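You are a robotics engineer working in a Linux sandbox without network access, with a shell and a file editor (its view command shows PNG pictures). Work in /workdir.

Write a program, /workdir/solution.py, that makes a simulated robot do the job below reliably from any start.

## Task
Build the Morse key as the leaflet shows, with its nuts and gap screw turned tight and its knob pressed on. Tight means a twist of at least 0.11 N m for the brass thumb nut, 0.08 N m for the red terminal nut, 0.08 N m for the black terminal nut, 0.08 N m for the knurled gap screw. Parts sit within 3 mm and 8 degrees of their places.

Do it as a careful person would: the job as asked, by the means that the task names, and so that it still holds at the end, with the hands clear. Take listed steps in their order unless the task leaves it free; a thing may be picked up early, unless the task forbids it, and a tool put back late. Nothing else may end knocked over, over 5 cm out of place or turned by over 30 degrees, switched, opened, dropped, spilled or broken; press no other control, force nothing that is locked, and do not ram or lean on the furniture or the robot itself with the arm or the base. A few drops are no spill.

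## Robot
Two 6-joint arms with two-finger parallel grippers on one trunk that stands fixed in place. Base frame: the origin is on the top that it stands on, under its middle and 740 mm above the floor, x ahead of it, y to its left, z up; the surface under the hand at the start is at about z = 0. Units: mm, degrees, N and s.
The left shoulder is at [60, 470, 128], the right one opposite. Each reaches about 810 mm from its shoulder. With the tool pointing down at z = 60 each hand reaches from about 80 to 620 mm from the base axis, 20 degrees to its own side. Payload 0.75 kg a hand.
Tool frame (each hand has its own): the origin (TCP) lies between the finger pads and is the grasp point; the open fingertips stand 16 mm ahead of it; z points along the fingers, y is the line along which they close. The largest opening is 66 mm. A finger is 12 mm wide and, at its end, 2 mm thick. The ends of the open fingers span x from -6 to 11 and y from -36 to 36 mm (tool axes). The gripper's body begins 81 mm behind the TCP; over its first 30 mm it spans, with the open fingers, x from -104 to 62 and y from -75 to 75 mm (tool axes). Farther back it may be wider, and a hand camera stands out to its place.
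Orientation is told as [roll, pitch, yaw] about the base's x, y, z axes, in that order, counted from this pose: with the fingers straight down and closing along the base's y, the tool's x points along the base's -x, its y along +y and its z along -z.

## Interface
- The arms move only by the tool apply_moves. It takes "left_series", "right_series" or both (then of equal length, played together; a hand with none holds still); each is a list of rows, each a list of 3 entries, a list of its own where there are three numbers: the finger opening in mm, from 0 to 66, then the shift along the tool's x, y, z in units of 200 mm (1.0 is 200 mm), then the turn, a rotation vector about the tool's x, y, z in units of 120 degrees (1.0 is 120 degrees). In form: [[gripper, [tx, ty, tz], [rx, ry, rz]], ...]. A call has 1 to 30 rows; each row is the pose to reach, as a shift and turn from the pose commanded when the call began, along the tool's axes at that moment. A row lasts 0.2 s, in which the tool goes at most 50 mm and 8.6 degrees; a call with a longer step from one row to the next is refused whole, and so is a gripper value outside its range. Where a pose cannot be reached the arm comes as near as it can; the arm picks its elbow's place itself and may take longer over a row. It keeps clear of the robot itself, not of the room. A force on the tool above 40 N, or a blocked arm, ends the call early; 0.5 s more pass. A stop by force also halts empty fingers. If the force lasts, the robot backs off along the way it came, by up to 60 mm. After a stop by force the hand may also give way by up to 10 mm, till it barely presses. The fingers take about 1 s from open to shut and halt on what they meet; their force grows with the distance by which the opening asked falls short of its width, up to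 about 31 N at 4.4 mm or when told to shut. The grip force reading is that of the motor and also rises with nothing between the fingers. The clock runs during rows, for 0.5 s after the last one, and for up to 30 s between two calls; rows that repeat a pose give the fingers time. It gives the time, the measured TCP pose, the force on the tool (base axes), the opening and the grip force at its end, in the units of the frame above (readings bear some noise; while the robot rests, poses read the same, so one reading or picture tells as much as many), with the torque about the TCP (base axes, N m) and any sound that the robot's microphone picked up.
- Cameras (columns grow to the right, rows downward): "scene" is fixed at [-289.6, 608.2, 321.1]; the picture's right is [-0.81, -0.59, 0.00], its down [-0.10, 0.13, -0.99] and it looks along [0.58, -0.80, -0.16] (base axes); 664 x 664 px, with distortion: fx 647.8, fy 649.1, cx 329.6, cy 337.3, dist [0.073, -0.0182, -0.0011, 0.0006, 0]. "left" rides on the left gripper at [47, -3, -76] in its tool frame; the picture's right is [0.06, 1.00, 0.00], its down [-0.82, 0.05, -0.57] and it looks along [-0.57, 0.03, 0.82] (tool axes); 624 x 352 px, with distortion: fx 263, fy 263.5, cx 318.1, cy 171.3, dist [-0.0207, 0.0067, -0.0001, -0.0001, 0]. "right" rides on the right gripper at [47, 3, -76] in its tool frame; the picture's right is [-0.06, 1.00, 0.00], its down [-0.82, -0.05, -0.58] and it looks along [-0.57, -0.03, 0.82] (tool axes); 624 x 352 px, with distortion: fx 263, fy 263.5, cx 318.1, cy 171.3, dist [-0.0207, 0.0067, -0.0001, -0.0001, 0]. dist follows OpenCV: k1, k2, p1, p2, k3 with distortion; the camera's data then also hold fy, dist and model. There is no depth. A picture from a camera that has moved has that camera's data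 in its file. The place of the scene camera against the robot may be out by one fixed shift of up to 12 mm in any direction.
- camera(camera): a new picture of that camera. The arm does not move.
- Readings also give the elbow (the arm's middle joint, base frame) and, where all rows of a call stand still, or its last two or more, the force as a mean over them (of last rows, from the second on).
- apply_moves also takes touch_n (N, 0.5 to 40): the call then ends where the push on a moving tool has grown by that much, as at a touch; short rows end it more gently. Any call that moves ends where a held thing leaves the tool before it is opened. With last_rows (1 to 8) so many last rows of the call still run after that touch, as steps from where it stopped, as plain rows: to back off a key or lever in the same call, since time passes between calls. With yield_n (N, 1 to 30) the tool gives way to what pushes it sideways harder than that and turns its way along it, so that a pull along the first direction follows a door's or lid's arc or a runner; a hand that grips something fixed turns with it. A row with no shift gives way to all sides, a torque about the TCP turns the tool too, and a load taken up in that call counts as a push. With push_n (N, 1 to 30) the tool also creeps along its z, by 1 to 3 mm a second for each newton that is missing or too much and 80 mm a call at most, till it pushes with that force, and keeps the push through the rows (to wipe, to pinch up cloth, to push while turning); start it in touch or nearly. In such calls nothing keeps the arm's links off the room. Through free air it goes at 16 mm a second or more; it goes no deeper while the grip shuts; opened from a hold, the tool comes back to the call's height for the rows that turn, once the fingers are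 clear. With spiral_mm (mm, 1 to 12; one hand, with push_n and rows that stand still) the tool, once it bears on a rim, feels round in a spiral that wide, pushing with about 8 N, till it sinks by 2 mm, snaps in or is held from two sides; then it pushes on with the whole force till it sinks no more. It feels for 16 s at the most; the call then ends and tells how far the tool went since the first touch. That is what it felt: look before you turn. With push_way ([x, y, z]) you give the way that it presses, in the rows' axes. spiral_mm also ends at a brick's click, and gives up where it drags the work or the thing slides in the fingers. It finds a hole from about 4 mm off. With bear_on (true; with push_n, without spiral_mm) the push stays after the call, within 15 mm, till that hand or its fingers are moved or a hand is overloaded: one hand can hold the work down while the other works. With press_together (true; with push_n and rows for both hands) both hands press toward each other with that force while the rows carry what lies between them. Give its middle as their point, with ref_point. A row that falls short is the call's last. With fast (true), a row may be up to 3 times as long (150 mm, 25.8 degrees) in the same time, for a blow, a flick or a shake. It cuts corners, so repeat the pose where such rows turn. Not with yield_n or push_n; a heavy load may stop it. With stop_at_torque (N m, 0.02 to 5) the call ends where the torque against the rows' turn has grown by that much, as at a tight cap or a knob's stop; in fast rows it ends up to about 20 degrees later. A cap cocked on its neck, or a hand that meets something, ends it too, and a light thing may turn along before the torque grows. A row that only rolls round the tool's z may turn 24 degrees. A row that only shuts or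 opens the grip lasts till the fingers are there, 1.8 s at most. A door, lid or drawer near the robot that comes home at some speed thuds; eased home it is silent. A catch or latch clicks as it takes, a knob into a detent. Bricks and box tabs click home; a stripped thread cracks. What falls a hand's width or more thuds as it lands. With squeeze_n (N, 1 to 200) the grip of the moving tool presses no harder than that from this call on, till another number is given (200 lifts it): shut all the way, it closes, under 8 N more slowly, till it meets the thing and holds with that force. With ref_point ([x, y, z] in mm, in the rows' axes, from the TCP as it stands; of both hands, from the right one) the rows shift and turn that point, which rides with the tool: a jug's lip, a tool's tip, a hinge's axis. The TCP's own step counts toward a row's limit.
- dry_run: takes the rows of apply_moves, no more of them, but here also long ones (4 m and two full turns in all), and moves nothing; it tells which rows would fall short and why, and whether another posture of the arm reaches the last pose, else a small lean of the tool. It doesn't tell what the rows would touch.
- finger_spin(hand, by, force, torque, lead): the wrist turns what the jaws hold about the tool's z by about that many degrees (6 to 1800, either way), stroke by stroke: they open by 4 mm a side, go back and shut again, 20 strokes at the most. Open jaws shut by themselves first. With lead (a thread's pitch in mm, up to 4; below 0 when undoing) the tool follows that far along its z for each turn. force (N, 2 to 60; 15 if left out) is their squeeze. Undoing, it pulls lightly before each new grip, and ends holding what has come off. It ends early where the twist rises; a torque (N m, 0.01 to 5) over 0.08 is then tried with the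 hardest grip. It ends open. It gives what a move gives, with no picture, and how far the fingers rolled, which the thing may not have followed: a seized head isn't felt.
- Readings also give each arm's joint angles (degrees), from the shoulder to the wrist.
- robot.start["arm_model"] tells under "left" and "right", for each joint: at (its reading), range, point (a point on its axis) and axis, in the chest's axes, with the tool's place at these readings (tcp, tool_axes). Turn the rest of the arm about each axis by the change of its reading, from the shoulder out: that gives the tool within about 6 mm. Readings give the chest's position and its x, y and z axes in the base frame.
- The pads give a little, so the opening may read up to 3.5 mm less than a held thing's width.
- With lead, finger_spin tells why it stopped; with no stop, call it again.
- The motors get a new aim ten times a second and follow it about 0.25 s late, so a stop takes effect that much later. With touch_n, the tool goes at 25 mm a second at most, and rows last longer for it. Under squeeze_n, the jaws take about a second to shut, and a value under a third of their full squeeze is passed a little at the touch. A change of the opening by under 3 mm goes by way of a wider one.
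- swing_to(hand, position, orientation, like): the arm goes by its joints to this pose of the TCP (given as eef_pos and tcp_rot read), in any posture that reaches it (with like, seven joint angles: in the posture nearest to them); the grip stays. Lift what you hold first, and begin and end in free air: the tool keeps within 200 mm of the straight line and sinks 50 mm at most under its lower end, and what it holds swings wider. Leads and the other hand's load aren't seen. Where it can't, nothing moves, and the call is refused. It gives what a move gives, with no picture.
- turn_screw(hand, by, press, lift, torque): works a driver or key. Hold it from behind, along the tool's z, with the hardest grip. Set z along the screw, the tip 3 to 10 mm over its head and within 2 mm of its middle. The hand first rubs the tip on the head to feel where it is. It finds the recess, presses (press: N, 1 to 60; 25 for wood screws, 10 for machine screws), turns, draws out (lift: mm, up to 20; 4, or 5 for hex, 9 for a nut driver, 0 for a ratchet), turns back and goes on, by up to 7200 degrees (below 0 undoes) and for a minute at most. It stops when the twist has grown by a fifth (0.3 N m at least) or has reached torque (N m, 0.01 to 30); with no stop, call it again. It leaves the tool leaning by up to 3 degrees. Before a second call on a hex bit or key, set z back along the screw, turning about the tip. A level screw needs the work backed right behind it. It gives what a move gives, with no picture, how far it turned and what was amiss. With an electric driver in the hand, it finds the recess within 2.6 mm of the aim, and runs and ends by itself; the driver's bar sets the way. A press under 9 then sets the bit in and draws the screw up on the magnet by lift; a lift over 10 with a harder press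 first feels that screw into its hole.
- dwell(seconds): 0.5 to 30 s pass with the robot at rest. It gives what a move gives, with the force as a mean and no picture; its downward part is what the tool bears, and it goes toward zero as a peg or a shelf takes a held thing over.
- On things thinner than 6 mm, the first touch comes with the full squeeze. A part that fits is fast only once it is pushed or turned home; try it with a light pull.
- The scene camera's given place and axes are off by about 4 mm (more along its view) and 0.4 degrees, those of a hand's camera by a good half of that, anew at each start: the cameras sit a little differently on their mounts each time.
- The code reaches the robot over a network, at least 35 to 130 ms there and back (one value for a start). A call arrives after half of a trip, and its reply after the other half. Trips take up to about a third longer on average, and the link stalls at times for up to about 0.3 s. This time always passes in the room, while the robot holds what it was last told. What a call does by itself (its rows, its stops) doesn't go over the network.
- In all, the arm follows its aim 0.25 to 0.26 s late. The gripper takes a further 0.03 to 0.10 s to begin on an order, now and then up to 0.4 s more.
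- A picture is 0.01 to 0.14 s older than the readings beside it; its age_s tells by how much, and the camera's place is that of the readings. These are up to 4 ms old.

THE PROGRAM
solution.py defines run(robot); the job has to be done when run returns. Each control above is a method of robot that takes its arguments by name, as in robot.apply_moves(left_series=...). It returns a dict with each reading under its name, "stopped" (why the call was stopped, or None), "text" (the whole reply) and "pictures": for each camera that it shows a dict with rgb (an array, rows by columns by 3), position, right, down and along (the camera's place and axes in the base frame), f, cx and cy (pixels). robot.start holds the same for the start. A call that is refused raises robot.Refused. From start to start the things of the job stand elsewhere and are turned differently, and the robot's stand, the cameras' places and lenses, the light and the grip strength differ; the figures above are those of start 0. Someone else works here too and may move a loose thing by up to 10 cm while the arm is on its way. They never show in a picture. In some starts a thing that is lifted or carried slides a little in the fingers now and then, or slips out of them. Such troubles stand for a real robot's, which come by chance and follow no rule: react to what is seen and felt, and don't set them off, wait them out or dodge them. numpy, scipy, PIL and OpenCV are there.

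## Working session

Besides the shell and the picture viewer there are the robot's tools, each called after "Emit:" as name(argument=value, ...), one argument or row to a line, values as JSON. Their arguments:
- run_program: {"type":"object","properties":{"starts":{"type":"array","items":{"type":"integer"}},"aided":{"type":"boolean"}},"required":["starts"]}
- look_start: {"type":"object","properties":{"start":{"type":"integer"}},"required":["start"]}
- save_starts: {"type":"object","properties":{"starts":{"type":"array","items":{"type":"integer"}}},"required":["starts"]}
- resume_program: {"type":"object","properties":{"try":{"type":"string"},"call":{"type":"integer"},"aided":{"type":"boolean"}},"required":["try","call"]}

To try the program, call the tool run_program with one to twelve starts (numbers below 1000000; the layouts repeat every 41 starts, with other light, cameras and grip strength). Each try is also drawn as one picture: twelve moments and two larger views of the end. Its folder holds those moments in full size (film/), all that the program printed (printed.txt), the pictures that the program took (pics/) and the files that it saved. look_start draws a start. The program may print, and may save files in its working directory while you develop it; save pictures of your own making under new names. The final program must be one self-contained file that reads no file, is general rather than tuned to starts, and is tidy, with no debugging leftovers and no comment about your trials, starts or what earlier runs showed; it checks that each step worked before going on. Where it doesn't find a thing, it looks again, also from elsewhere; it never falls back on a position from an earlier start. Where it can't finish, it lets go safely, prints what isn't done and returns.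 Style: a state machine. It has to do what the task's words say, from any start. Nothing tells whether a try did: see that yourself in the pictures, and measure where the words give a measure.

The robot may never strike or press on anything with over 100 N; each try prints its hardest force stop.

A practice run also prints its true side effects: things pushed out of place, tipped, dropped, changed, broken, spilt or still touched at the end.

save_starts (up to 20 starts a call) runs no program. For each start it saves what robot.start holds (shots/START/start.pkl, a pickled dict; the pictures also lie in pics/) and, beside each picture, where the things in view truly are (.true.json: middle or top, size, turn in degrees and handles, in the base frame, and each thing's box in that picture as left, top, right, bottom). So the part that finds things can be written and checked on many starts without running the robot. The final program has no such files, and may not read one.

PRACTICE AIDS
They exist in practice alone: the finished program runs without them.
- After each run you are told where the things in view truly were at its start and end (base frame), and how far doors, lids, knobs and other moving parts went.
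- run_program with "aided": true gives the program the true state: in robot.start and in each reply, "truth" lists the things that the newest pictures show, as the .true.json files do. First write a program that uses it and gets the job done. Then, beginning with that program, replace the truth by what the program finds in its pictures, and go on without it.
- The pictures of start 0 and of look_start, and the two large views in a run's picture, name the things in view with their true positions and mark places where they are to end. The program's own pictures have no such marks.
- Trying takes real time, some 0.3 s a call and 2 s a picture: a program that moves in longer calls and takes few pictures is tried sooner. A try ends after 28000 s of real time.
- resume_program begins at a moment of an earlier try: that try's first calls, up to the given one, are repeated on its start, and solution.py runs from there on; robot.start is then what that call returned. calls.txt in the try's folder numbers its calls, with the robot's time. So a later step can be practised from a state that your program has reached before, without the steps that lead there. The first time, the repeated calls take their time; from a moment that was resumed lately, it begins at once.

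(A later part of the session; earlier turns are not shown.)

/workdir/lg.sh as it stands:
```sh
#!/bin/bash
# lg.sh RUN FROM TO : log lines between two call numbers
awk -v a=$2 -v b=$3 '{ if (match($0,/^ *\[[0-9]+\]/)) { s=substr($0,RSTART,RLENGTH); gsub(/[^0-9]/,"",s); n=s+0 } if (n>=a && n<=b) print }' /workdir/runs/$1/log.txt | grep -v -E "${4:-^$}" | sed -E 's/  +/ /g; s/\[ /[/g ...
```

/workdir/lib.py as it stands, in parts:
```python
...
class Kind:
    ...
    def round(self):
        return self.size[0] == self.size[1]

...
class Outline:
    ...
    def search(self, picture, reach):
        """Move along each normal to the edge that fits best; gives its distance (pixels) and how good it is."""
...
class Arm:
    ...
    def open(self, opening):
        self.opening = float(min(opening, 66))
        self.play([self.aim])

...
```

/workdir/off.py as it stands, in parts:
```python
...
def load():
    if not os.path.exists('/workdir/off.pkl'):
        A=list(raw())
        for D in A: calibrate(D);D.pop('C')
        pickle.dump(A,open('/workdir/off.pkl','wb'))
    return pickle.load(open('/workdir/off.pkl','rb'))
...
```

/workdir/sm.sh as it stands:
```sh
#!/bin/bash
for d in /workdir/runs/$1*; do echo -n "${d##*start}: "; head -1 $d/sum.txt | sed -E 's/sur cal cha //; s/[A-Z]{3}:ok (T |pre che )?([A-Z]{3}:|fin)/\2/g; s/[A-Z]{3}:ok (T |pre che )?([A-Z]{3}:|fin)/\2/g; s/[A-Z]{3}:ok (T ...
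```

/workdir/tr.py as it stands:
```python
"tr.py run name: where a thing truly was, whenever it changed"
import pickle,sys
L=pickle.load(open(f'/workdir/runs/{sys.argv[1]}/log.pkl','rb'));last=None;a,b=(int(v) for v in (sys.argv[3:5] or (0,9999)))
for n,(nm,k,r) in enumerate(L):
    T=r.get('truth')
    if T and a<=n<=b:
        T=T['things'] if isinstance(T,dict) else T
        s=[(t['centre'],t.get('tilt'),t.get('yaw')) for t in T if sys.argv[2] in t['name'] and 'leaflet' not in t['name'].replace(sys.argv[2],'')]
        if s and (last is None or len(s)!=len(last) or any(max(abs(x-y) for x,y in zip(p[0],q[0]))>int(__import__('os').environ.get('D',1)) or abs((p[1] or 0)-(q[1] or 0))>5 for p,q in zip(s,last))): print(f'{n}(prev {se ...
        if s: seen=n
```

Emit:
run_program(
  starts=[124,136,149,137,125,141],
  aided=true,
)

```text
start 124: the program ran to its end; ended at 598 s after 337 calls; force stops 0; side effects: none; picture: runs/031_start124/film.png
truly, at the start (base frame, mm): contact stud middle [192.0, 5.0, 7.0], turned 95.0 degrees; coil spring middle [268.0, 46.0, 16.0], turned -117.0 degrees; key lever middle [484.0, -64.0, 32.0], turned -90.0 degrees; bearing bridge middle [419.0, 126.0, 22.0], turned -90.0 degrees; finger disc middle [444.0, -239.0, 21.0], turned -90.0 degrees; brass thumb nut middle [495.0, 37.0, 16.0], turned 80.0 degrees; brass thumb nut middle [195.0, 42.0, 7.0], turned -128.0 degrees; knurled gap screw middle [219.0, -134.0, 25.0], turned -110.0 degrees; key knob middle [156.0, -143.0, 14.0], turned -180.0 degrees; red terminal nut middle [443.0, -287.0, 18.0], turned -7.0 degrees; black terminal nut middle [417.0, -338.0, 18.0], turned 102.0 degrees; key base middle [349.0, -60.0, 43.0], turned -90.0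 degrees; green work board middle [374.0, -64.0, 14.0], turned -90.0 degrees; morse key leaflet middle [657.0, -89.0, 133.0], turned -89.0 degrees; green t-shirt middle [329.0, -518.0, 42.0]; orange t-shirt middle [278.0, 398.0, 51.0]
truly, at the end (base frame, mm): contact stud middle [241.0, 31.0, 16.0], turned -75.0 degrees; coil spring middle [349.0, -84.0, 38.0], turned 173.0 degrees; key lever middle [484.0, -64.0, 32.0], turned -90.0 degrees; bearing bridge middle [419.0, 126.0, 22.0], turned -90.0 degrees; finger disc middle [444.0, -239.0, 21.0], turned -90.0 degrees; brass thumb nut middle [495.0, 37.0, 16.0], turned 80.0 degrees; brass thumb nut middle [195.0, 42.0, 7.0], turned -128.0 degrees; knurled gap screw middle [222.0, -150.0, 16.0], turned -143.0 degrees; key knob middle [156.0, -143.0, 14.0], turned -180.0 degrees; red terminal nut middle [443.0, -287.0, 18.0], turned -7.0 degrees; black terminal nut middle [417.0, -338.0, 18.0], turned 102.0 degrees; orange t-shirt middle [278.0, 398.0, 51.0]; green t-shirt middle [329.0, -518.0, 42.0]; folded blue t-shirt middle [582.0, 387.0, 29.0], turned -89.0 degrees; folded blue t-shirt middle [588.0, 394.0, 10.0], turned -91.0 degrees; key base middle [349.0, -60.0, 43.0], turned -90.0 degrees
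/workdir/runs/031_start124 1
left 10

start 136: the program ran to its end; ended at 1862 s after 1190 calls; force stops 0; side effects: none; picture: runs/031_start136/film.png
truly, at the start (base frame, mm): contact stud middle [548.0, -70.0, 6.0], turned -62.0 degrees; coil spring middle [393.0, 190.0, 16.0], turned 38.0 degrees; key lever middle [484.0, -64.0, 32.0], turned -90.0 degrees; bearing bridge middle [419.0, 126.0, 22.0], turned -90.0 degrees; finger disc middle [444.0, -239.0, 21.0], turned -90.0 degrees; brass thumb nut middle [436.0, 200.0, 16.0], turned -88.0 degrees; brass thumb nut middle [478.0, 92.0, 16.0], turned 83.0 degrees; knurled gap screw middle [446.0, -319.0, 25.0], turned 7.0 degrees; key knob middle [223.0, -245.0, 23.0], turned -104.0 degrees; red terminal nut middle [395.0, -333.0, 18.0], turned -176.0 degrees; black terminal nut middle [419.0, -106.0, 18.0], turned 116.0 degrees; key base middle [349.0, -60.0, 43.0], turned -90.0 degrees; green work board middle [374.0, -64.0, 14.0], turned -90.0 degrees; orange t-shirt middle [278.0, 398.0, 51.0]; morse key leaflet middle [668.0, -38.0, 133.0], turned -91.0 degrees; green t-shirt middle [329.0, -518.0, 42.0]
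truly, at the end (base frame, mm): key lever middle [348.0, -69.0, 58.0], turned -91.0 degrees; bearing bridge middle [349.0, -43.0, 60.0], turned 1.0 degrees; finger disc middle [440.0, -249.0, 22.0], turned -128.0 degrees; brass thumb nut middle [321.0, -44.0, 70.0], turned -27.0 degrees; brass thumb nut middle [377.0, -44.0, 70.0], turned 76.0 degrees; knurled gap screw middle [350.0, -8.0, 55.0], turned 179.0 degrees; key knob middle [223.0, -245.0, 23.0], turned -104.0 degrees; red terminal nut middle [395.0, -333.0, 18.0], turned -176.0 degrees; black terminal nut middle [419.0, -106.0, 18.0], turned 116.0 degrees; orange t-shirt middle [278.0, 398.0, 51.0]; green t-shirt middle [329.0, -518.0, 42.0]; folded blue t-shirt middle [582.0, 387.0, 29.0], turned -89.0 degrees; folded blue t-shirt middle [588.0, 394.0, 10.0], turned -91.0 degrees; key base middle [349.0, -60.0, 43.0], turned -90.0 degrees; green work board middle [374.0, -64.0, 14.0], turned -90.0 degrees
/workdir/runs/031_start136 0
left 4

start 149: the program ran to its end; ended at 752 s after 479 calls; force stops 0; side effects: none; picture: runs/031_start149/film.png
truly, at the start (base frame, mm): contact stud middle [367.0, 106.0, 16.0], turned 77.0 degrees; coil spring middle [338.0, 157.0, 16.0], turned -164.0 degrees; key lever middle [484.0, -64.0, 32.0], turned -90.0 degrees; bearing bridge middle [419.0, 126.0, 22.0], turned -90.0 degrees; finger disc middle [444.0, -239.0, 21.0], turned -90.0 degrees; brass thumb nut middle [244.0, 183.0, 16.0], turned -139.0 degrees; brass thumb nut middle [171.0, 113.0, 7.0], turned -108.0 degrees; knurled gap screw middle [183.0, 20.0, 16.0], turned -43.0 degrees; key knob middle [169.0, -333.0, 13.0], turned 1.0 degrees; red terminal nut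 middle [234.0, -9.0, 18.0], turned -148.0 degrees; black terminal nut middle [525.0, -251.0, 18.0], turned -158.0 degrees; key base middle [349.0, -60.0, 43.0], turned -90.0 degrees; green work board middle [374.0, -64.0, 14.0], turned -90.0 degrees; green t-shirt middle [328.0, -518.0, 42.0]; morse key leaflet middle [652.0, -31.0, 133.0], turned -90.0 degrees; orange t-shirt middle [278.0, 398.0, 51.0]
truly, at the end (base frame, mm): contact stud middle [348.0, -115.0, 38.0], turned 130.0 degrees; coil spring middle [347.0, -83.0, 38.0], turned 160.0 degrees; key lever middle [347.0, -68.0, 58.0], turned -88.0 degrees; bearing bridge middle [402.0, 49.0, 21.0], turned -20.0 degrees; finger disc middle [444.0, -239.0, 21.0], turned -90.0 degrees; brass thumb nut middle [244.0, 183.0, 16.0], turned -139.0 degrees; brass thumb nut middle [171.0, 113.0, 7.0], turned -108.0 degrees; knurled gap screw middle [183.0, 20.0, 16.0], turned -43.0 degrees; key knob middle [169.0, -333.0, 13.0], turned 1.0 degrees; red terminal nut middle [234.0, -9.0, 18.0], turned -148.0 degrees; black terminal nut middle [525.0, -251.0, 18.0], turned -158.0 degrees; orange t-shirt middle [278.0, 398.0, 51.0]; green t-shirt middle [328.0, -518.0, 42.0]; folded blue t-shirt middle [583.0, 387.0, 29.0], turned -89.0 degrees; folded blue t-shirt middle [588.0, 393.0, 10.0], turned -91.0 degrees; key base middle [346.0, -59.0, 43.0], turned -88.0 degrees
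/workdir/runs/031_start149 3
left 8

start 137: the program ran to its end; ended at 979 s after 615 calls; force stops 0; side effects: none; picture: runs/031_start137/film.png
truly, at the start (base frame, mm): contact stud middle [485.0, 184.0, 16.0], turned -12.0 degrees; coil spring middle [507.0, 90.0, 16.0], turned 143.0 degrees; key lever middle [484.0, -64.0, 32.0], turned -90.0 degrees; bearing bridge middle [419.0, 126.0, 22.0], turned -90.0 degrees; finger disc middle [444.0, -239.0, 21.0], turned -90.0 degrees; brass thumb nut middle [270.0, 238.0, 9.0], turned 6.0 degrees; brass thumb nut middle [390.0, 213.0, 16.0], turned 144.0 degrees; knurled gap screw middle [198.0, -267.0, 16.0], turned -94.0 degrees; key knob middle [135.0, 17.0, 14.0], turned -140.0 degrees; red terminal nut middle [124.0, -99.0, 9.0], turned 81.0 degrees; black terminal nut middle [274.0, -81.0, 18.0], turned 69.0 degrees; key base middle [349.0, -60.0, 43.0], turned -90.0 degrees; green work board middle [374.0, -64.0, 14.0], turned -90.0 degrees; orange t-shirt middle [278.0, 398.0, 51.0]; morse key leaflet middle [652.0, 12.0, 133.0], turned -91.0 degrees; folded blue t-shirt middle [582.0, 387.0, 29.0], turned -89.0 degrees
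truly, at the end (base frame, mm): contact stud middle [349.0, -116.0, 38.0], turned -155.0 degrees; coil spring middle [349.0, -84.0, 38.0], turned 82.0 degrees; key lever middle [350.0, -69.0, 58.0], turned -90.0 degrees; bearing bridge middle [353.0, -10.0, 59.0], turned 23.0 degrees; finger disc middle [444.0, -239.0, 21.0], turned -90.0 degrees; brass thumb nut middle [270.0, 238.0, 9.0], turned 6.0 degrees; brass thumb nut middle [390.0, 213.0, 16.0], turned 144.0 degrees; red terminal nut middle [124.0, -99.0, 9.0], turned 81.0 degrees; black terminal nut middle [269.0, -73.0, 18.0], turned 69.0 degrees; orange t-shirt middle [278.0, 398.0, 51.0]; green t-shirt middle [329.0, -518.0, 42.0]; folded blue t-shirt middle [582.0, 387.0, 29.0], turned -89.0 degrees; folded blue t-shirt middle [588.0, 394.0, 10.0], turned -91.0 degrees; key base middle [349.0, -60.0, 43.0], turned -90.0 degrees; green work board middle [374.0, -64.0, 14.0], turned -90.0 degrees; grey caddy middle [319.0, 688.0, 21.0], turned -90.0 degrees
/workdir/runs/031_start137 4
left 8

start 125: the program ran to its end; ended at 1852 s after 1477 calls; force stops 0; side effects: none; picture: runs/031_start125/film.png
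truly, at the start (base frame, mm): contact stud middle [525.0, -52.0, 16.0], turned -177.0 degrees; coil spring middle [368.0, 182.0, 16.0], turned -97.0 degrees; key lever middle [484.0, -64.0, 32.0], turned -90.0 degrees; bearing bridge middle [419.0, 126.0, 22.0], turned -90.0 degrees; finger disc middle [444.0, -239.0, 21.0], turned -90.0 degrees; brass thumb nut middle [346.0, 128.0, 16.0], turned 100.0 degrees; brass thumb nut middle [216.0, 126.0, 16.0], turned -37.0 degrees; knurled gap screw middle [395.0, -246.0, 25.0], turned -108.0 degrees; key knob middle [306.0, -318.0, 23.0], turned -86.0 degrees; black terminal nut middle [486.0, -170.0, 18.0], turned -169.0 degrees; key base middle [349.0, -60.0, 43.0], turned -90.0 degrees; green work board middle [374.0, -64.0, 14.0], turned -90.0 degrees; green t-shirt middle [329.0, -518.0, 42.0]; morse key leaflet middle [658.0, -94.0, 133.0], turned -90.0 degrees; orange t-shirt middle [278.0, 398.0, 51.0]; folded blue t-shirt middle [582.0, 387.0, 29.0], turned -89.0 degrees
truly, at the end (base frame, mm): contact stud middle [349.0, -115.0, 38.0], turned 31.0 degrees; coil spring middle [350.0, -83.0, 38.0], turned 156.0 degrees; key lever middle [350.0, -68.0, 58.0], turned -89.0 degrees; bearing bridge middle [350.0, -44.0, 60.0], turned 0.0 degrees; finger disc middle [351.0, -129.0, 57.0], turned 162.0 degrees; brass thumb nut middle [378.0, -43.0, 70.0], turned -148.0 degrees; brass thumb nut middle [322.0, -43.0, 70.0], turned -33.0 degrees; knurled gap screw middle [349.0, -7.0, 55.0], turned 30.0 degrees; key knob middle [351.0, -129.0, 73.0], turned 2.0 degrees; red terminal nut middle [66.0, -259.0, 9.0], turned -74.0 degrees; black terminal nut middle [487.0, -169.0, 18.0], turned -169.0 degrees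; orange t-shirt middle [278.0, 398.0, 51.0]; green t-shirt middle [329.0, -518.0, 42.0]; folded blue t-shirt middle [582.0, 387.0, 29.0], turned -89.0 degrees; folded blue t-shirt middle [588.0, 394.0, 10.0], turned -91.0 degrees; key base middle [350.0, -59.0, 43.0], turned -90.0 degrees
/workdir/runs/031_start125 2
left 3

start 141: the program ran to its end; ended at 729 s after 486 calls; force stops 0; side effects: none; picture: runs/031_start141/film.png
truly, at the start (base frame, mm): contact stud middle [512.0, 155.0, 16.0], turned 142.0 degrees; coil spring middle [418.0, -134.0, 16.0], turned 161.0 degrees; key lever middle [484.0, -64.0, 32.0], turned -90.0 degrees; bearing bridge middle [419.0, 126.0, 22.0], turned -90.0 degrees; finger disc middle [444.0, -239.0, 21.0], turned -90.0 degrees; brass thumb nut middle [259.0, 97.0, 16.0], turned 165.0 degrees; brass thumb nut middle [492.0, 112.0, 16.0], turned 171.0 degrees; knurled gap screw middle [266.0, -175.0, 25.0], turned 23.0 degrees; key knob middle [407.0, -433.0, 12.0], turned 0.0 degrees; red terminal nut middle [193.0, -224.0, 8.0], turned 80.0 degrees; black terminal nut middle [345.0, -326.0, 18.0], turned 35.0 degrees; key base middle [349.0, -60.0, 43.0], turned -90.0 degrees; green work board middle [374.0, -64.0, 14.0], turned -90.0 degrees; morse key leaflet middle [661.0, -2.0, 133.0], turned -89.0 degrees; green t-shirt middle [329.0, -518.0, 42.0]; orange t-shirt middle [278.0, 398.0, 51.0]
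truly, at the end (base frame, mm): contact stud middle [349.0, -116.0, 38.0], turned 22.0 degrees; coil spring middle [350.0, -84.0, 38.0], turned -112.0 degrees; key lever middle [349.0, -69.0, 58.0], turned -89.0 degrees; bearing bridge middle [409.0, -2.0, 13.0], turned 88.0 degrees; finger disc middle [444.0, -239.0, 21.0], turned -90.0 degrees; brass thumb nut middle [259.0, 97.0, 16.0], turned 165.0 degrees; brass thumb nut middle [492.0, 112.0, 16.0], turned 171.0 degrees; knurled gap screw middle [266.0, -175.0, 25.0], turned 23.0 degrees; key knob middle [407.0, -433.0, 12.0], turned 0.0 degrees; red terminal nut middle [193.0, -224.0, 8.0], turned 80.0 degrees; black terminal nut middle [345.0, -326.0, 18.0], turned 35.0 degrees; orange t-shirt middle [278.0, 398.0, 51.0]; green t-shirt middle [329.0, -518.0, 42.0]; folded blue t-shirt middle [582.0, 387.0, 29.0], turned -89.0 degrees; folded blue t-shirt middle [588.0, 394.0, 10.0], turned -91.0 degrees; key base middle [349.0, -60.0, 43.0], turned -90.0 degrees
/workdir/runs/031_start141 5
left 8
```

```bash
cd /workdir; W=900 ./sm.sh 031
```

```text
124: see gra ins rec see ok CON:see gra gra gra gra see see see gra see see see gra gra see see gra gra see see gra gra see see gra see see sur cha see gra set see see gra see see gra gra gra gra see see see see gra  t=598 cpu=65 left 10
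  60:TOSS|61:it has left the fingers|65:NP|135:the fingers didn't close on it|151:the fingers didn't close on it|171:the fingers didn't close on it|189:the fingers didn't close on it|213:the fingers didn't close on it|226:the fingers didn't close on it|287:NP|301:the fingers didn't close on it|333:the fingers didn't close on it
125: ok LEV:see gra ins rec see ok BRA:see gra see see gra ins rec see ok T BRA:see see sur cha see gra ins rec see sur cha see gra set see gra set ok T GAP:see gra ins rec see see sur cha see gra set see gra set ok T KNO:ok pre che pre che pre che pre che pre che pre che pre che pre che pre che pre che pre che pre che pre che pre che pre che pre che pre che pre che pre che pre che pre che  t=1852 cpu=111 left 3
  129:TOSS|130:it has left the fingers|134:NP|212:the fingers didn't close on it|230:TOSS|231:it has left the fingers|235:NP|361:NP|363:NP|410:TOSS|411:it has left the fingers|415:NP|638:TOSS|639:it has left the fingers|643:NP|645:NP|951:it didn't snap on|978:it didn't snap on|1005:it didn't snap on|1034:it didn't snap on|1061:it didn't snap on|1090:it didn't snap on|1114:it didn't snap on|1139:it didn't snap on|1165:it didn't snap on|1191:it didn't snap on|1217:it didn't snap on|1243:it didn't snap on|1268:it didn't snap on|1292:it didn't snap on|1317:it didn't snap on|1345:it didn't snap on|1374:it didn't snap on|1399:it didn't snap on|1424:it didn't snap on|1449:it didn't snap on|1476:it didn't snap on
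136: ok CON:see gra gra see see gra gra see see see see sur cha see gra see see see gra see see gra set see gra gra set see gra gra set see gra set ok BRA:see gra ins rec ok T GAP:see gra ins rec see see gra set ok gra gra set ok T FIN:see gra ins rec see see gra see gra see gra see sur cha see see sur cha see see see see see sur cha see see sur cha see see see see sur cha see see see sur cha see gra see gra see gra see  t=1862 cpu=150 left 4
  99:the fingers didn't close on it|120:the fingers didn't close on it|123:NP|125:NP|167:the fingers didn't close on it|170:NP|184:the fingers didn't close on it|423:TOSS|424:it has left the fingers|699:TOSS|700:it has left the fingers|704:NP|776:it didn't stay in its place|936:TOSS|937:it has left the fingers|941:NP|945:it is gone|952:it is gone|957:it is gone|960:NP|992:NP|1024:NP|1026:NP|1029:NP|1032:NP|1065:NP|1097:NP|1099:NP|1101:NP|1133:NP|1135:NP|1169:it is gone|1183:the fingers didn't close on it|1188:it is gone
137: see gra ins rec see ok CON:see gra set see gra ins rec see gra see gra gra see gra gra see gra see gra gra see see gra gra see see gra gra gra see see see gra see see ok LEV:see gra rec ok BRI:see gra ins rec see see see sur cha see see see see see see sur cha see see see see see sur cha see see see see see see see see see see sur cha see see see see see see see see see see  t=979 cpu=117 left 8
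  59:TOSS|60:it has left the fingers|64:NP|142:TOSS|143:it has left the fingers|159:the fingers didn't close on it|176:the fingers didn't close on it|199:the fingers didn't close on it|213:the fingers didn't close on it|237:the fingers didn't close on it|257:the fingers didn't close on it|285:the fingers didn't close on it|302:the fingers didn't close on it|306:NP|355:stopped in row 7 (right ha|356:it has left the fingers|412:stopped in row 12 (left ha|413:it has left the fingers|419:NP|422:NP|425:NP|458:NP|461:NP|463:NP|466:NP|469:NP|502:NP|504:NP|506:NP|509:NP|541:NP|544:NP|547:NP|550:NP|552:NP|555:NP|558:NP|560:NP|562:NP|595:NP|598:NP|601:NP|603:NP|605:NP|607:NP|610:NP|612:NP|614:NP
141: ok CON:see gra see see gra set ok BRI:see gra rec see gra ins rec see gra ins rec see see gra see see sur cha see gra see see sur cha see gra see see sur cha see see gra see see gra see see see sur cha see gra see see see see  t=729 cpu=84 left 8
  81:it is gone|84:NP|193:stopped in row 8 (left han|194:it has left the fingers|211:TOSS|212:it has left the fingers|231:stopped in row 6 (left han|232:it has left the fingers|238:NP|256:the fingers didn't close on it|260:NP|305:the fingers didn't close on it|309:NP|353:the fingers didn't close on it|357:NP|390:NP|408:the fingers didn't close on it|426:the fingers didn't close on it|429:NP|431:NP|479:the fingers didn't close on it|482:NP|485:NP
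149: ok CON:see gra set see gra ins rec see ok BRI:see gra ins rec see gra rec see gra see gra see gra see see see see sur cha see see see see see sur cha see gra see see sur cha see gra see see see sur cha see see see see see see see gra  t=752 cpu=90 left 8
  129:TOSS|130:it has left the fingers|135:NP|225:TOSS|226:it has left the fingers|244:out of reach)|250:it is gone|267:the fingers didn't close on it|273:it is gone|276:NP|279:NP|282:NP|285:NP|318:NP|320:NP|323:NP|325:NP|372:the fingers didn't close on it|375:NP|378:NP|421:the fingers didn't close on it|424:NP|427:NP|430:NP|462:NP|465:NP|467:NP|469:NP|472:NP|475:NP
```

```bash
cd /workdir; W=150 N=75 ./lg.sh 031_start124 76 340 'base q|settle|bear|push|identify gap'
```

```text
 [79] shut gap 11.6
 [80] seen s-3 q0.21 c [288. 25.7 15.8] tilt 0 true [279, 29, 16] z0 9.0 tilt 1 yaw -127.0
 [80] seen s-1 q0.26 c [287.9 25.7 16.2] tilt 4 true [279, 29, 16] z0 9.0 tilt 1 yaw -127.0
[81] t=137 coil spring: INSERT
 [83] seen s12 q0.60 c [356.4 -86.6 70.4] tilt 1 key [22.5 -0.2 54.6] true [349, -82, 70] z0 63.0 tilt 0 yaw 173.0
 [83] seen s13 q0.64 c [356.3 -86.5 70.3] tilt 1 key [22.4 -0.3 54.5] true [349, -82, 70] z0 63.0 tilt 0 yaw 173.0
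 [87] seen s9 q0.53 c [357. -87.9 55.4] tilt 1 key [23.7 0.5 39.6] true [350, -84, 55] z0 49.0 tilt 0 yaw 173.0
 [87] seen s8 q0.51 c [357. -87.9 55.3] tilt 1 key [23.7 0.5 39.5] true [350, -84, 55] z0 49.0 tilt 0 yaw 173.0
[102] t=158 coil spring: CHECK
 [103] seen s6 q0.46 c [356.3 -87.9 37.6] tilt 1 key [23.7 -0.6 21.8] true [349, -84, 38] z0 31.0 tilt 0 yaw 173.0
 [103] seen s6 q0.48 c [356.2 -87.6 37.2] tilt 1 key [23.5 -0.7 21.4] true [349, -84, 38] z0 31.0 tilt 0 yaw 173.0
[103] t=158 coil spring: NEXT
coil spring: done
[103] t=158 contact stud: SEEK
 [105] identify contact stud s4 c [199.4 2.6 6.2] tilt 180 head -110 true [192, 5, 7] z0 0.0 tilt 180 yaw 95.0
 [105] identify contact stud s8 c [227.1 -21.3 15.3] tilt 90 head -92 true [192, 5, 7] z0 0.0 tilt 180 yaw 95.0
[105] t=162 contact stud: GRASP
 plan right yaw -92 lean 36 grip 54 open 29 cost 1.5 joints [63. 18. 117. 53. 20. 107.] 0.2s
 [108] seen s-2 q0.04 c [227.1 -21.1 15.4] tilt 90 true [192, 5, 7] z0 0.0 tilt 180 yaw 95.0
 RECONSIDERED tilt 90 -> 90 head 180 s14
[109] t=173 contact stud: GRASP
 plan right yaw 180 lean 24 grip 66 open 22 cost 2.6 joints [80. 29. 91. -27. 59. -86.] 0.4s
 [112] seen s4 q0.10 c [229.8 -19.8 15.3] tilt 90 true [192, 5, 7] z0 0.0 tilt 180 yaw 95.0
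 [114] seen s1 q0.08 c [230.4 -19.9 15.2] tilt 90 true [192, 5, 7] z0 0.0 tilt 180 yaw 95.0
 RECONSIDERED tilt 90 -> 90 head -0 s14
[115] t=188 contact stud: GRASP
 plan right yaw -0 lean 24 grip 66 open 29 cost 3.3 joints [61. 41. 70. 22. 83. 54.] 0.4s
 [118] seen s6 q0.13 c [231.2 -17.9 14.7] tilt 90 true [192, 5, 7] z0 0.0 tilt 180 yaw 95.0
 [120] seen s13 q0.20 c [231.2 -17.9 14.5] tilt 90 true [192, 5, 7] z0 0.0 tilt 180 yaw 95.0
 RECONSIDERED tilt 90 -> 90 head 179 s15
[121] t=202 contact stud: GRASP
 plan right yaw 179 lean 24 grip 66 open 29 cost 3.2 joints [80. 30. 90. -27. 60. -86.] 0.5s
 [124] seen s8 q0.15 c [230. -17.4 14.9] tilt 90 true [192, 5, 7] z0 0.0 tilt 180 yaw 95.0
 [126] seen s6 q0.13 c [230.4 -17.3 14.8] tilt 90 true [192, 5, 7] z0 0.0 tilt 180 yaw 95.0
 [134] shut gap 0.0
contact stud: the fingers didn't close on it
[136] t=226 contact stud: SEEK
[136] t=226 contact stud: SEEK
[136] t=226 contact stud: SEEK
 [138] identify contact stud s7 c [228.4 -85.1 15.4] tilt 90 head -92 true [192, 5, 7] z0 0.0 tilt 180 yaw 95.0
 [138] identify contact stud s5 c [228.3 -101.9 15.3] tilt 90 head -178 true [192, 5, 7] z0 0.0 tilt 180 yaw 95.0
[138] t=230 contact stud: GRASP
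 plan right yaw -178 lean 36 grip 54 open 29 cost 5.1 joints [84. 18. 116. -47. 52. -66.] 0.5s
 [140] seen s2 q0.08 c [227.9 -101.7 15.2] tilt 90 true [192, 5, 7] z0 0.0 tilt 180 yaw 95.0
 [142] seen s8 q0.12 c [227.7 -101.3 15.1] tilt 90 true [192, 5, 7] z0 0.0 tilt 180 yaw 95.0
 [150] shut gap 0.0
contact stud: the fingers didn't close on it
[152] t=254 contact stud: SEEK
[152] t=254 contact stud: SEEK
[152] t=254 contact stud: SEEK
 [154] identify contact stud s8 c [227. -20.7 15.2] tilt 90 head 92 true [192, 5, 7] z0 0.0 tilt 180 yaw 95.0
[154] t=260 contact stud: GRASP
 plan left yaw 92 lean 24 grip 66 open 22 cost 3.0 joints [-68. 26. 98. -12. 39. -152.] 0.3s
 [157] seen s-4 q0.01 c [227.6 -20.4 14.8] tilt 90 true [192, 5, 7] z0 0.0 tilt 180 yaw 95.0
 RECONSIDERED tilt 90 -> 90 head 179 s15
[158] t=271 contact stud: GRASP
 plan right yaw 179 lean 24 grip 66 open 29 cost 3.2 joints [80. 30. 90. -27. 60. -86.] 0.4s
 [162] seen s1 q0.07 c [229.6 -18.3 15.4] tilt 90 true [192, 5, 7] z0 0.0 tilt 180 yaw 95.0
 [164] seen s6 q0.13 c [230.2 -17.8 15.3] tilt 90 true [192, 5, 7] z0 0.0 tilt 180 yaw 95.0
 [170] shut gap 0.1
contact stud: the fingers didn't close on it
[172] t=297 contact stud: SEEK
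[172] t=297 contact stud: SEEK
 [174] identify contact stud s7 c [229.1 -21.4 15.4] tilt 90 head -2 true [192, 5, 7] z0 0.0 tilt 180 yaw 95.0
[174] t=302 contact stud: GRASP
 plan left yaw -2 lean 24 grip 66 open 29 cost 5.8 joints [-63. 49. 55. -19. 92. -61.] 0.4s
 [177] seen s1 q0.07 c [229.3 -21.3 15.2] tilt 90 true [192, 5, 7] z0 0.0 tilt 180 yaw 95.0
 RECONSIDERED tilt 90 -> 90 head 179 s15
[178] t=313 contact stud: GRASP
 plan left yaw 179 lean 24 grip 66 open 29 cost 4.3 joints [-81. 36. 80. 29. 66. 85.] 0.4s
 [181] seen s7 q0.14 c [228.3 -18.5 15. ] tilt 90 true [192, 5, 7] z0 0.0 tilt 180 yaw 95.0
 [183] seen s10 q0.17 c [228.7 -17.8 14.8] tilt 90 true [192, 5, 7] z0 0.0 tilt 180 yaw 95.0
 [188] shut gap 0.1
contact stud: the fingers didn't close on it
[190] t=334 contact stud: SEEK
```

```bash
cd /workdir; export OMP_NUM_THREADS=1; cat > slips.py <<'EOF'
import pickle,glob,numpy as np,re
for f in sorted(glob.glob('runs/0[2-9]*/log.pkl')):
    if int(f[5:8])<25: continue
    try: L=pickle.load(open(f,'rb'))
    except Exception: continue
    if not isinstance(L,list): continue
    grip=None;out=[];carr=0
    for n,(nm,k,r) in enumerate(L):
        if nm!='apply_moves': continue
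        side='left' if 'left_series' in k else 'right';rows=k[side+'_series']
        if k.get('squeeze_n')==15 and r[side+'_finger_gap']>3:
            if grip is None or n-grip[0]>1: carr+=1
            grip=(n,r['time'],np.array(r[side+'_eef_pos']),r[side+'_finger_gap'])
        if r.get('stopped') and 'left the tool' in r['stopped']:
            p=np.array(r[side+'_eef_pos']);out.append(f"  n{n} {re.search(r'row \d+',r['stopped']).group() if 'row' in r['stopped'] else ''}/{len(rows)} gap0 {grip[3]} calls since grip {n-grip[0]} dt {r['time']-grip[1]:.1f} moved {(p-grip[2]).round()} z {p[2]:.0f} heard {[l[:40] for l in r['text'].splitlines() if 'heard' in l]}")
    print(f[5:-8],'carries',carr,end='; ' if not out else '\n');print('\n'.join(out),end='\n' if out else '')
EOF
python3 slips.py | cut -c1-900
```

```text
027_start15 carries 0; 027_start38 carries 0; 028_start15 carries 11; 028_start38 carries 13; 029_start41 carries 15
  n117 row 3/9 gap0 11.6 calls since grip 3 dt 3.7 moved [-15.  -9.  88.] z 121 heard []
029_start43 carries 10; 029_start51 carries 6; 029_start52 carries 5; 029_start57 carries 10
  n321 row 7/7 gap0 17.0 calls since grip 2 dt 3.5 moved [ 0.  1. 61.] z 89 heard []
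029_start67 carries 7; 030_start100 carries 9; 030_start108 carries 9; 030_start119 carries 16; 030_start83 carries 11; 030_start84 carries 16
  n1098 row 3/25 gap0 17.5 calls since grip 3 dt 3.8 moved [ 0. -4. 60.] z 125 heard []
  n1151 row 7/7 gap0 17.1 calls since grip 2 dt 2.4 moved [ 1. -1. 48.] z 103 heard []
030_start92 carries 13; 030_start95 carries 13; 030_start98 carries 12; 031_start124 carries 3; 031_start125 carries 17; 031_start136 carries 18; 031_start137 carries 12
  n355 row 7/7 gap0 11.9 calls since grip 2 dt 2.9 moved [ 1. -0. 58.] z 86 heard []
  n412 row 12/14 gap0 23.3 calls since grip 4 dt 11.5 moved [ -81. -170.  108.] z 139 heard []
031_start141 carries 7
  n193 row 8/8 gap0 23.5 calls since grip 2 dt 2.8 moved [-0.  1. 61.] z 93 heard []
  n231 row 6/15 gap0 23.7 calls since grip 4 dt 10.4 moved [-24. -93.  99.] z 125 heard []
031_start149 carries 10; 
```

```bash
cd /workdir; W=150 N=60 ./lg.sh 031_start125 868 1006 'base q|push (6|8|1|20|22)'
```

```text
 lever q0.48 n99 [10. 0.3 36. ] [0.2 -0.1 -0.8]
 [869] seen s45 q0.29 c [348.6 -134.9 90. ] tilt 1 key [71.8 -1.1 79.1] true [348, -132, 91] z0 88.0 tilt 1 yaw 164.0
 [869] seen s49 q0.31 c [348.6 -135. 90.5] tilt 3 key [71.9 -1.1 79.6] true [348, -132, 91] z0 88.0 tilt 1 yaw 164.0
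 [872] settle x3 miss [0.4 -0.4 0.3] P-2 lead -5 tilt 1.2 r88
 lever q0.47 n118 [10. 0.3 36. ] [0.2 -0.1 -0.8]
 [873] seen s46 q0.30 c [348.7 -133.5 80.5] tilt 2 key [70.4 -1.1 69.6] true [348, -131, 81] z0 79.0 tilt 1 yaw 163.0
 [873] seen s43 q0.29 c [348.9 -133.8 80. ] tilt 2 key [70.6 -0.9 69.1] true [348, -131, 81] z0 79.0 tilt 1 yaw 163.0
 [875] settle x2 miss [0.2 0.1 -0.3] P-0 lead -4 tilt 1.3 r89
 [879] bear_down x4 miss [0.1 -0.5 3. ] P2 lead -2 tilt 0.9 r90
 [885] bear_down x6 miss [0.2 -1. 1.5] P4 lead 0 tilt 0.8 r92
 push -2 z 68.0 P-2 lead -6 tilt 0.8
[888] t=1288 finger disc: CHECK
 lever q0.27 n364 [10. 0.1 35.9] [-0. 0. -0.1]
 [889] seen s42 q0.30 c [349.3 -133. 56.5] tilt 1 key [71.1 -0.4 45.6] true [349, -130, 57] z0 55.0 tilt 0 yaw 161.0
 [889] seen s43 q0.31 c [349.4 -133.1 56.7] tilt 3 key [71.2 -0.4 45.8] true [349, -130, 57] z0 55.0 tilt 0 yaw 161.0
[889] t=1288 finger disc: NEXT
finger disc: done
[889] t=1288 knob: SEEK
 [891] identify knob s25 c [305.1 -321.2 22.7] tilt 0 head -0 true [306, -318, 23] z0 9.0 tilt 0 yaw -86.0
 [891] identify black terminal nut s-3 c [309.9 -316. 18.3] tilt 90 head -125 true [486, -170, 18] z0 9.0 tilt 0 yaw -169.0
[891] t=1292 knob: GRASP
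 plan right yaw -0 lean 0 grip 0 open 44 cost 0.0 joints [31. -1. 130. 2. 50. 33.] 0.5s
 [893] seen s22 q0.61 c [305.1 -321.1 22.7] tilt 0 true [306, -318, 23] z0 9.0 tilt 0 yaw -86.0
 [895] seen s12 q0.44 c [304.9 -320.3 22.3] tilt 1 true [306, -318, 23] z0 9.0 tilt 0 yaw -86.0
 [898] settle x3 miss [-0. 0.3 -0.3] P1 lead -1 tilt 0.4 r129
 [900] settle x2 miss [0.2 0.2 0.3] P1 lead -1 tilt 0.4 r130
 [901] shut gap 27.3
 [902] seen s8 q0.30 c [305.6 -320.5 22.1] tilt 2 true [306, -318, 23] z0 9.0 tilt 0 yaw -86.0
 [902] seen s9 q0.31 c [305.7 -320.5 21.9] tilt 3 true [306, -318, 23] z0 9.0 tilt 0 yaw -86.0
[903] t=1308 knob: INSERT
 lever q0.41 n100 [10. 0.1 35.9] [-0. 0. -0.1]
 [905] seen s19 q0.17 c [348.6 -134.7 103. ] tilt 1 key [72.9 -1.1 80. ] true [349, -131, 103] z0 88.0 tilt 2 yaw 3.0
 [905] seen s33 q0.27 c [348.9 -135.6 105.1] tilt 4 key [73. -0.7 82.1] true [349, -131, 103] z0 88.0 tilt 2 yaw 3.0
 lever q0.49 n107 [10. 0.1 35.9] [-0. 0. -0.1]
 [907] seen s30 q0.25 c [348.1 -133.4 102. ] tilt 0 key [71.7 -1.6 79. ] true [348, -130, 99] z0 85.0 tilt 2 yaw 3.0
 [907] seen s31 q0.26 c [348.1 -133.4 102. ] tilt 1 key [71.5 -1.6 79.1] true [348, -130, 99] z0 85.0 tilt 2 yaw 3.0
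 [909] settle x2 miss [0.2 -0.4 -0.1] P0 lead -4 tilt 0.5 r83
 lever q0.47 n119 [10. 0.1 35.9] [-0. 0. -0.1]
 [910] seen s37 q0.29 c [349.6 -132.3 93.2] tilt 1 key [70.4 -0.1 70.2] true [349, -128, 91] z0 76.0 tilt 3 yaw 3.0
 [910] seen s37 q0.29 c [349.6 -132.2 93. ] tilt 1 key [70.2 -0.1 70. ] true [349, -128, 91] z0 76.0 tilt 3 yaw 3.0
 [917] settle x7 miss [-0.6 -0.5 2.8] P-1 lead -6 tilt 0.4 r85
 [920] bear_down x3 miss [0.5 -0.1 2.2] P0 lead -2 tilt 0.2 r85
 ## heard: snap
 [924] bear_down x4 miss [-0.4 0.4 -0.6] P8 lead 1 tilt 0.2 r86
 push -2 z 86.2 P-6 lead -8 tilt 0.1
[927] t=1332 knob: CHECK
 lever q0.52 n199 [10. 0.1 35.9] [-0. 0. -0.1]
 [928] seen s29 q0.31 c [349.8 -133.4 76. ] tilt 2 key [70.8 -0.1 53. ] true [349, -130, 73] z0 59.0 tilt 0 yaw 3.0
 [928] seen s31 q0.32 c [349.5 -133.3 76.2] tilt 4 key [70.3 -0.9 53.2] true [349, -130, 73] z0 59.0 tilt 0 yaw 3.0
[928] t=1332 knob: PRESS
 lever q0.45 n196 [10. 0.1 35.9] [-0. 0. -0.1]
 [931] shut gap 0.1
 [933] settle x2 miss [-0.4 0.7 -0.2] P0 lead -3 tilt 0.5 r85
 [935] settle x2 miss [-0.1 -0.5 -0.6] P1 lead -2 tilt 0.3 r85
 [938] bear_down x3 miss [-0.7 0.6 -6.2] P9 lead 1 tilt 0.4 r86
 push 24 z 101.0 P28 lead 24 tilt 0.3
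 push 0 z 101.6 P4 lead -1 tilt 0.4
knob: it didn't snap on
[951] t=1355 knob: CHECK
 lever q0.60 n274 [10. 0.3 36. ] [0.1 -0. 0. ]
```

```bash
cd /workdir; W=150 N=40 ./lg.sh 031_start141 186 312 'base q|push|settle|bear|sightings'; python3 tr.py 031_start141 bridge | head; python3 tr.py 031_start149 bridge | head;  python3 tr.py 031_start137 bridge | head; python3 tr.py 031_start136 disc | head; python3 tr.py 031_start149 lever | head -12;python3 tr.py 031_start125 lever | head -12; python3 tr.py 031_start137 lever | head
```

```text
 [191] shut gap 23.5
 [192] seen s93 q0.63 c [421.2 127.2 20.5] tilt 1 true [419, 126, 22] z0 18.0 tilt 0 yaw -90.0
 [192] seen s93 q0.63 c [421.2 127.3 20.5] tilt 1 true [419, 126, 22] z0 18.0 tilt 0 yaw -90.0
bridge: a move ended early (stopped in row 8 (left hand): the held thing left the tool; the commanded pose is now the measured one)
[193] t=284 bridge: RECOVER
 [194] shut gap 0.0
bridge: it has left the fingers
[197] t=290 bridge: SEEK
 [199] identify bridge s77 c [424.8 126.3 18.9] tilt 0 head 92 true [422, 127, 22] z0 18.0 tilt 0 yaw -88.0
[199] t=296 bridge: GRASP
 plan left yaw 92 lean 12 grip 12 open 40 cost 1.1 joints [-39. 30. 86. -12. 57. -123.] 0.1s
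 [201] seen s93 q0.76 c [424.4 128.2 20.2] tilt 1 true [422, 127, 22] z0 18.0 tilt 0 yaw -88.0
 [203] seen s99 q0.71 c [424.5 128.1 20.5] tilt 1 true [422, 127, 22] z0 18.0 tilt 0 yaw -88.0
 [207] shut gap 23.5
 [208] seen s87 q0.61 c [423.4 128.7 20.5] tilt 1 true [421, 127, 22] z0 18.0 tilt 0 yaw -87.0
 [208] seen s88 q0.61 c [423.4 128.7 20.5] tilt 1 true [421, 127, 22] z0 18.0 tilt 0 yaw -87.0
[209] t=312 bridge: INSERT
 ## heard: thud
 TOSSED at [415. 112. 140.]
[211] t=314 bridge: RECOVER
 [212] shut gap 1.0
bridge: it has left the fingers
[214] t=320 bridge: SEEK
 [216] identify bridge s10 c [371.7 64.8 10.6] tilt 0 head 95 true [366, 102, 13] z0 9.0 tilt 0 yaw -85.0
[216] t=325 bridge: GRASP
 plan left yaw 95 lean 18 grip 18 open 40 cost 4.0 joints [-47. 29. 91. -17. 47. -130.] 0.1s
 [218] seen s12 q0.38 c [371.2 65.6 9.9] tilt 0 true [366, 102, 13] z0 9.0 tilt 0 yaw -85.0
 [220] seen s11 q0.36 c [371.1 66. 10.4] tilt 0 true [366, 102, 13] z0 9.0 tilt 0 yaw -85.0
 [227] shut gap 23.7
 [228] seen s-11 q0.21 c [373.9 66.1 10.5] tilt 0 true [368, 103, 13] z0 9.0 tilt 0 yaw -82.0
 [228] seen s-13 q0.19 c [373.9 66.5 10.5] tilt 1 true [368, 103, 13] z0 9.0 tilt 0 yaw -82.0
[229] t=343 bridge: INSERT
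bridge: a move ended early (stopped in row 6 (left hand): the held thing left the tool; the commanded pose is now the measured one)
[231] t=351 bridge: RECOVER
 [232] shut gap 0.0
bridge: it has left the fingers
[235] t=356 bridge: SEEK
 [238] identify bridge s-99 c [346.2 -22.8 19.5] tilt 0 head -0 true [409, -3, 13] z0 9.0 tilt 0 yaw 88.0
bridge: not at the place where it was seen
[238] t=365 bridge: SEEK
0(prev 0) [([419, 126, 22], 0, -90)]
193(prev 192) [([422, 127, 22], 0, -88)]
209(prev 208) [([421, 126, 80], 0, -88)]
210(prev 209) [([410, 109, 117], 2, -88)]
211(prev 210) [([366, 102, 13], 0, -85)]
227(prev 226) [([368, 103, 13], 0, -82)]
229(prev 228) [([364, 99, 48], 32, -85)]
230(prev 229) [([362, -17, 83], 86, 139)]
231(prev 230) [([401, 11, 36], 3, 54)]
232(prev 231) [([409, -3, 13], 0, 88)]
0(prev 0) [([419, 126, 22], 0, -90)]
223(prev 222) [([419, 125, 79], 0, -90)]
224(prev 223) [([387, 64, 130], 0, -90)]
225(prev 224) [([404, 48, 20], 47, -18)]
266(prev 265) [([402, 47, 21], 89, -19)]
371(prev 370) [([400, 43, 21], 89, -19)]
420(prev 419) [([402, 49, 21], 89, -20)]
0(prev 0) [([419, 126, 22], 0, -90)]
410(prev 409) [([420, 126, 79], 0, -90)]
411(prev 410) [([369, 8, 128], 12, 59)]
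412(prev 411) [([353, -10, 59], 3, 23)]
0(prev 0) [([444, -239, 21], 0, -90)]
934(prev 933) [([445, -238, 79], 0, -90)]
935(prev 934) [([430, -226, 111], 2, -90)]
936(prev 935) [([440, -249, 22], 35, -124)]
1182(prev 1181) [([441, -249, 24], 40, -122)]
1183(prev 1182) [([440, -249, 22], 35, -128)]
0(prev 0) [([484, -64, 32], 0, -90)]
184(prev 183) [([486, -64, 92], 0, -90)]
185(prev 184) [([349, -69, 88], 0, -90)]
187(prev 186) [([351, -70, 77], 0, -90)]
188(prev 187) [([350, -70, 73], 0, -90)]
189(prev 188) [([350, -70, 71], 0, -90)]
190(prev 189) [([348, -69, 71], 0, -90)]
195(prev 194) [([349, -69, 66], 1, -90)]
198(prev 197) [([349, -70, 63], 1, -90)]
199(prev 198) [([349, -70, 61], 1, -90)]
200(prev 199) [([349, -69, 58], 1, -90)]
268(prev 267) [([347, -68, 58], 0, -89)]
0(prev 0) [([484, -64, 32], 0, -90)]
127(prev 126) [([483, -64, 85], 0, -90)]
128(prev 127) [([475, -71, 123], 2, -90)]
129(prev 128) [([475, -71, 32], 0, -90)]
147(prev 146) [([475, -71, 90], 1, -90)]
148(prev 147) [([350, -68, 89], 3, -90)]
150(prev 149) [([349, -69, 79], 3, -90)]
151(prev 150) [([350, -69, 75], 3, -90)]
153(prev 152) [([349, -67, 69], 1, -89)]
154(prev 153) [([349, -68, 67], 3, -90)]
156(prev 155) [([350, -68, 63], 3, -89)]
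158(prev 157) [([350, -69, 59], 2, -90)]
0(prev 0) [([484, -64, 32], 0, -90)]
374(prev 373) [([476, -71, 87], 0, -90)]
375(prev 374) [([348, -69, 82], 3, -90)]
377(prev 376) [([349, -68, 76], 3, -90)]
379(prev 378) [([349, -68, 74], 3, -90)]
380(prev 379) [([349, -68, 71], 3, -90)]
381(prev 380) [([349, -68, 69], 3, -90)]
384(prev 383) [([349, -68, 67], 3, -90)]
387(prev 386) [([349, -68, 65], 3, -90)]
389(prev 388) [([349, -67, 63], 2, -90)]
```

```bash
cd /workdir; cat ov.py; export OMP_NUM_THREADS=1; python3 ov.py 141:238 141:241 149:229 149:250 137:419 136:941 136:945 124:108
```

```text
"ov.py run:call[:x0,y0,x1,y1] ... -> pics/a.png (overlays; raw with suffix r)"
import sys,cv2,glob,viz,os
ims=[];lab=[]
for a in sys.argv[1:]:
    p=a.split(':');run=p[0] if '_' in p[0] else sorted(glob.glob(f'/workdir/runs/*_start{p[0]}'))[-1].split('/')[-1];n=int(p[1].rstrip('r'))
    if p[1].endswith('r'): im=cv2.resize(cv2.imread(glob.glob(f'/workdir/runs/{run}/pics/{n:03d}_*.png')[0]),None,fx=2,fy=2,interpolation=cv2.INTER_CUBIC)
    else: im=cv2.imread(f'/workdir/runs/{run}/v{n:04d}.jpg')
    b=[int(v) for v in (p[2] if len(p)>2 else os.environ.get('B','0,0,1248,704')).split(',')];ims.append(im[b[1]:b[3],b[0]:b[2],::-1]);lab.append(f'{p[0]}:{n}')
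viz.sheet(ims,int(os.environ.get('C',2)),fx=float(os.environ.get('F',1)),labels=lab)[ WARN:0@0.021] global loadsave.cpp:275 findDecoder imread_('/workdir/runs/031_start149/v0229.jpg'): can't open/read file: check file path/integrity
Traceback (most recent call last):
  File "/workdir/ov.py", line 8, in <module>
    b=[int(v) for v in (p[2] if len(p)>2 else os.environ.get('B','0,0,1248,704')).split(',')];ims.append(im[b[1]:b[3],b[0]:b[2],::-1]);lab.append(f'{p[0]}:{n}')
                                                                                                         ~~^^^^^^^^^^^^^^^^^^^^^^^^^^
TypeError: 'NoneType' object is not subscriptable
```

```bash
cd /workdir; export OMP_NUM_THREADS=1; W=150 N=24 ./lg.sh 031_start149 225 275 'base q|push|settle|bear|sightings';  F=0.6 C=2 python3 ov.py 141:216 141:238 149:250 137:419 136:941 124:108
```

```text
[225] t=328 bridge: RECOVER
 [226] shut gap 0.3
bridge: it has left the fingers
[228] t=334 bridge: SEEK
 [230] identify bridge s16 c [405.3 48.3 14.5] tilt 1 head 161 true [404, 48, 20] z0 9.0 tilt 47 yaw -18.0
[230] t=340 bridge: GRASP
 plan left yaw 161 lean 12 grip 12 open 33 cost 21.3 joints [-53. 36. 76. 6. 57. 141.] 0.1s
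 [232] seen s5 q0.29 c [403. 48. 15.3] tilt 1 true [404, 48, 20] z0 9.0 tilt 47 yaw -18.0
 [234] seen s10 q0.31 c [402.5 47.8 15.2] tilt 1 true [404, 48, 20] z0 9.0 tilt 47 yaw -18.0
 [243] shut gap 8.8
bridge: a move ended early (out of reach)
[244] t=362 bridge: RECOVER
[246] t=365 bridge: SEEK
 [248] identify bridge s17 c [405.1 48.1 15.4] tilt 2 head 161 true [404, 48, 20] z0 9.0 tilt 48 yaw -19.0
[248] t=370 bridge: GRASP
 plan left yaw 161 lean 12 grip 12 open 33 cost 20.7 joints [-53. 36. 76. 6. 57. 141.] 0.1s
 [250] seen s-5 q0.23 c [405.4 48.8 15.1] tilt 2 true [404, 48, 20] z0 9.0 tilt 48 yaw -19.0
bridge: it is gone
[251] t=379 bridge: SEEK
 [253] identify bridge s23 c [404.8 47.3 15.4] tilt 0 head 161 true [404, 48, 20] z0 9.0 tilt 48 yaw -19.0
[253] t=385 bridge: GRASP
 plan left yaw 161 lean 12 grip 12 open 40 cost 23.5 joints [-49. 55. 39. -7. 95. 148.] 0.1s
 [255] seen s7 q0.32 c [404.8 46.8 14.9] tilt 0 true [404, 48, 20] z0 9.0 tilt 48 yaw -19.0
 [257] seen s5 q0.28 c [404.2 46.6 15. ] tilt 0 true [404, 48, 20] z0 9.0 tilt 48 yaw -19.0
```

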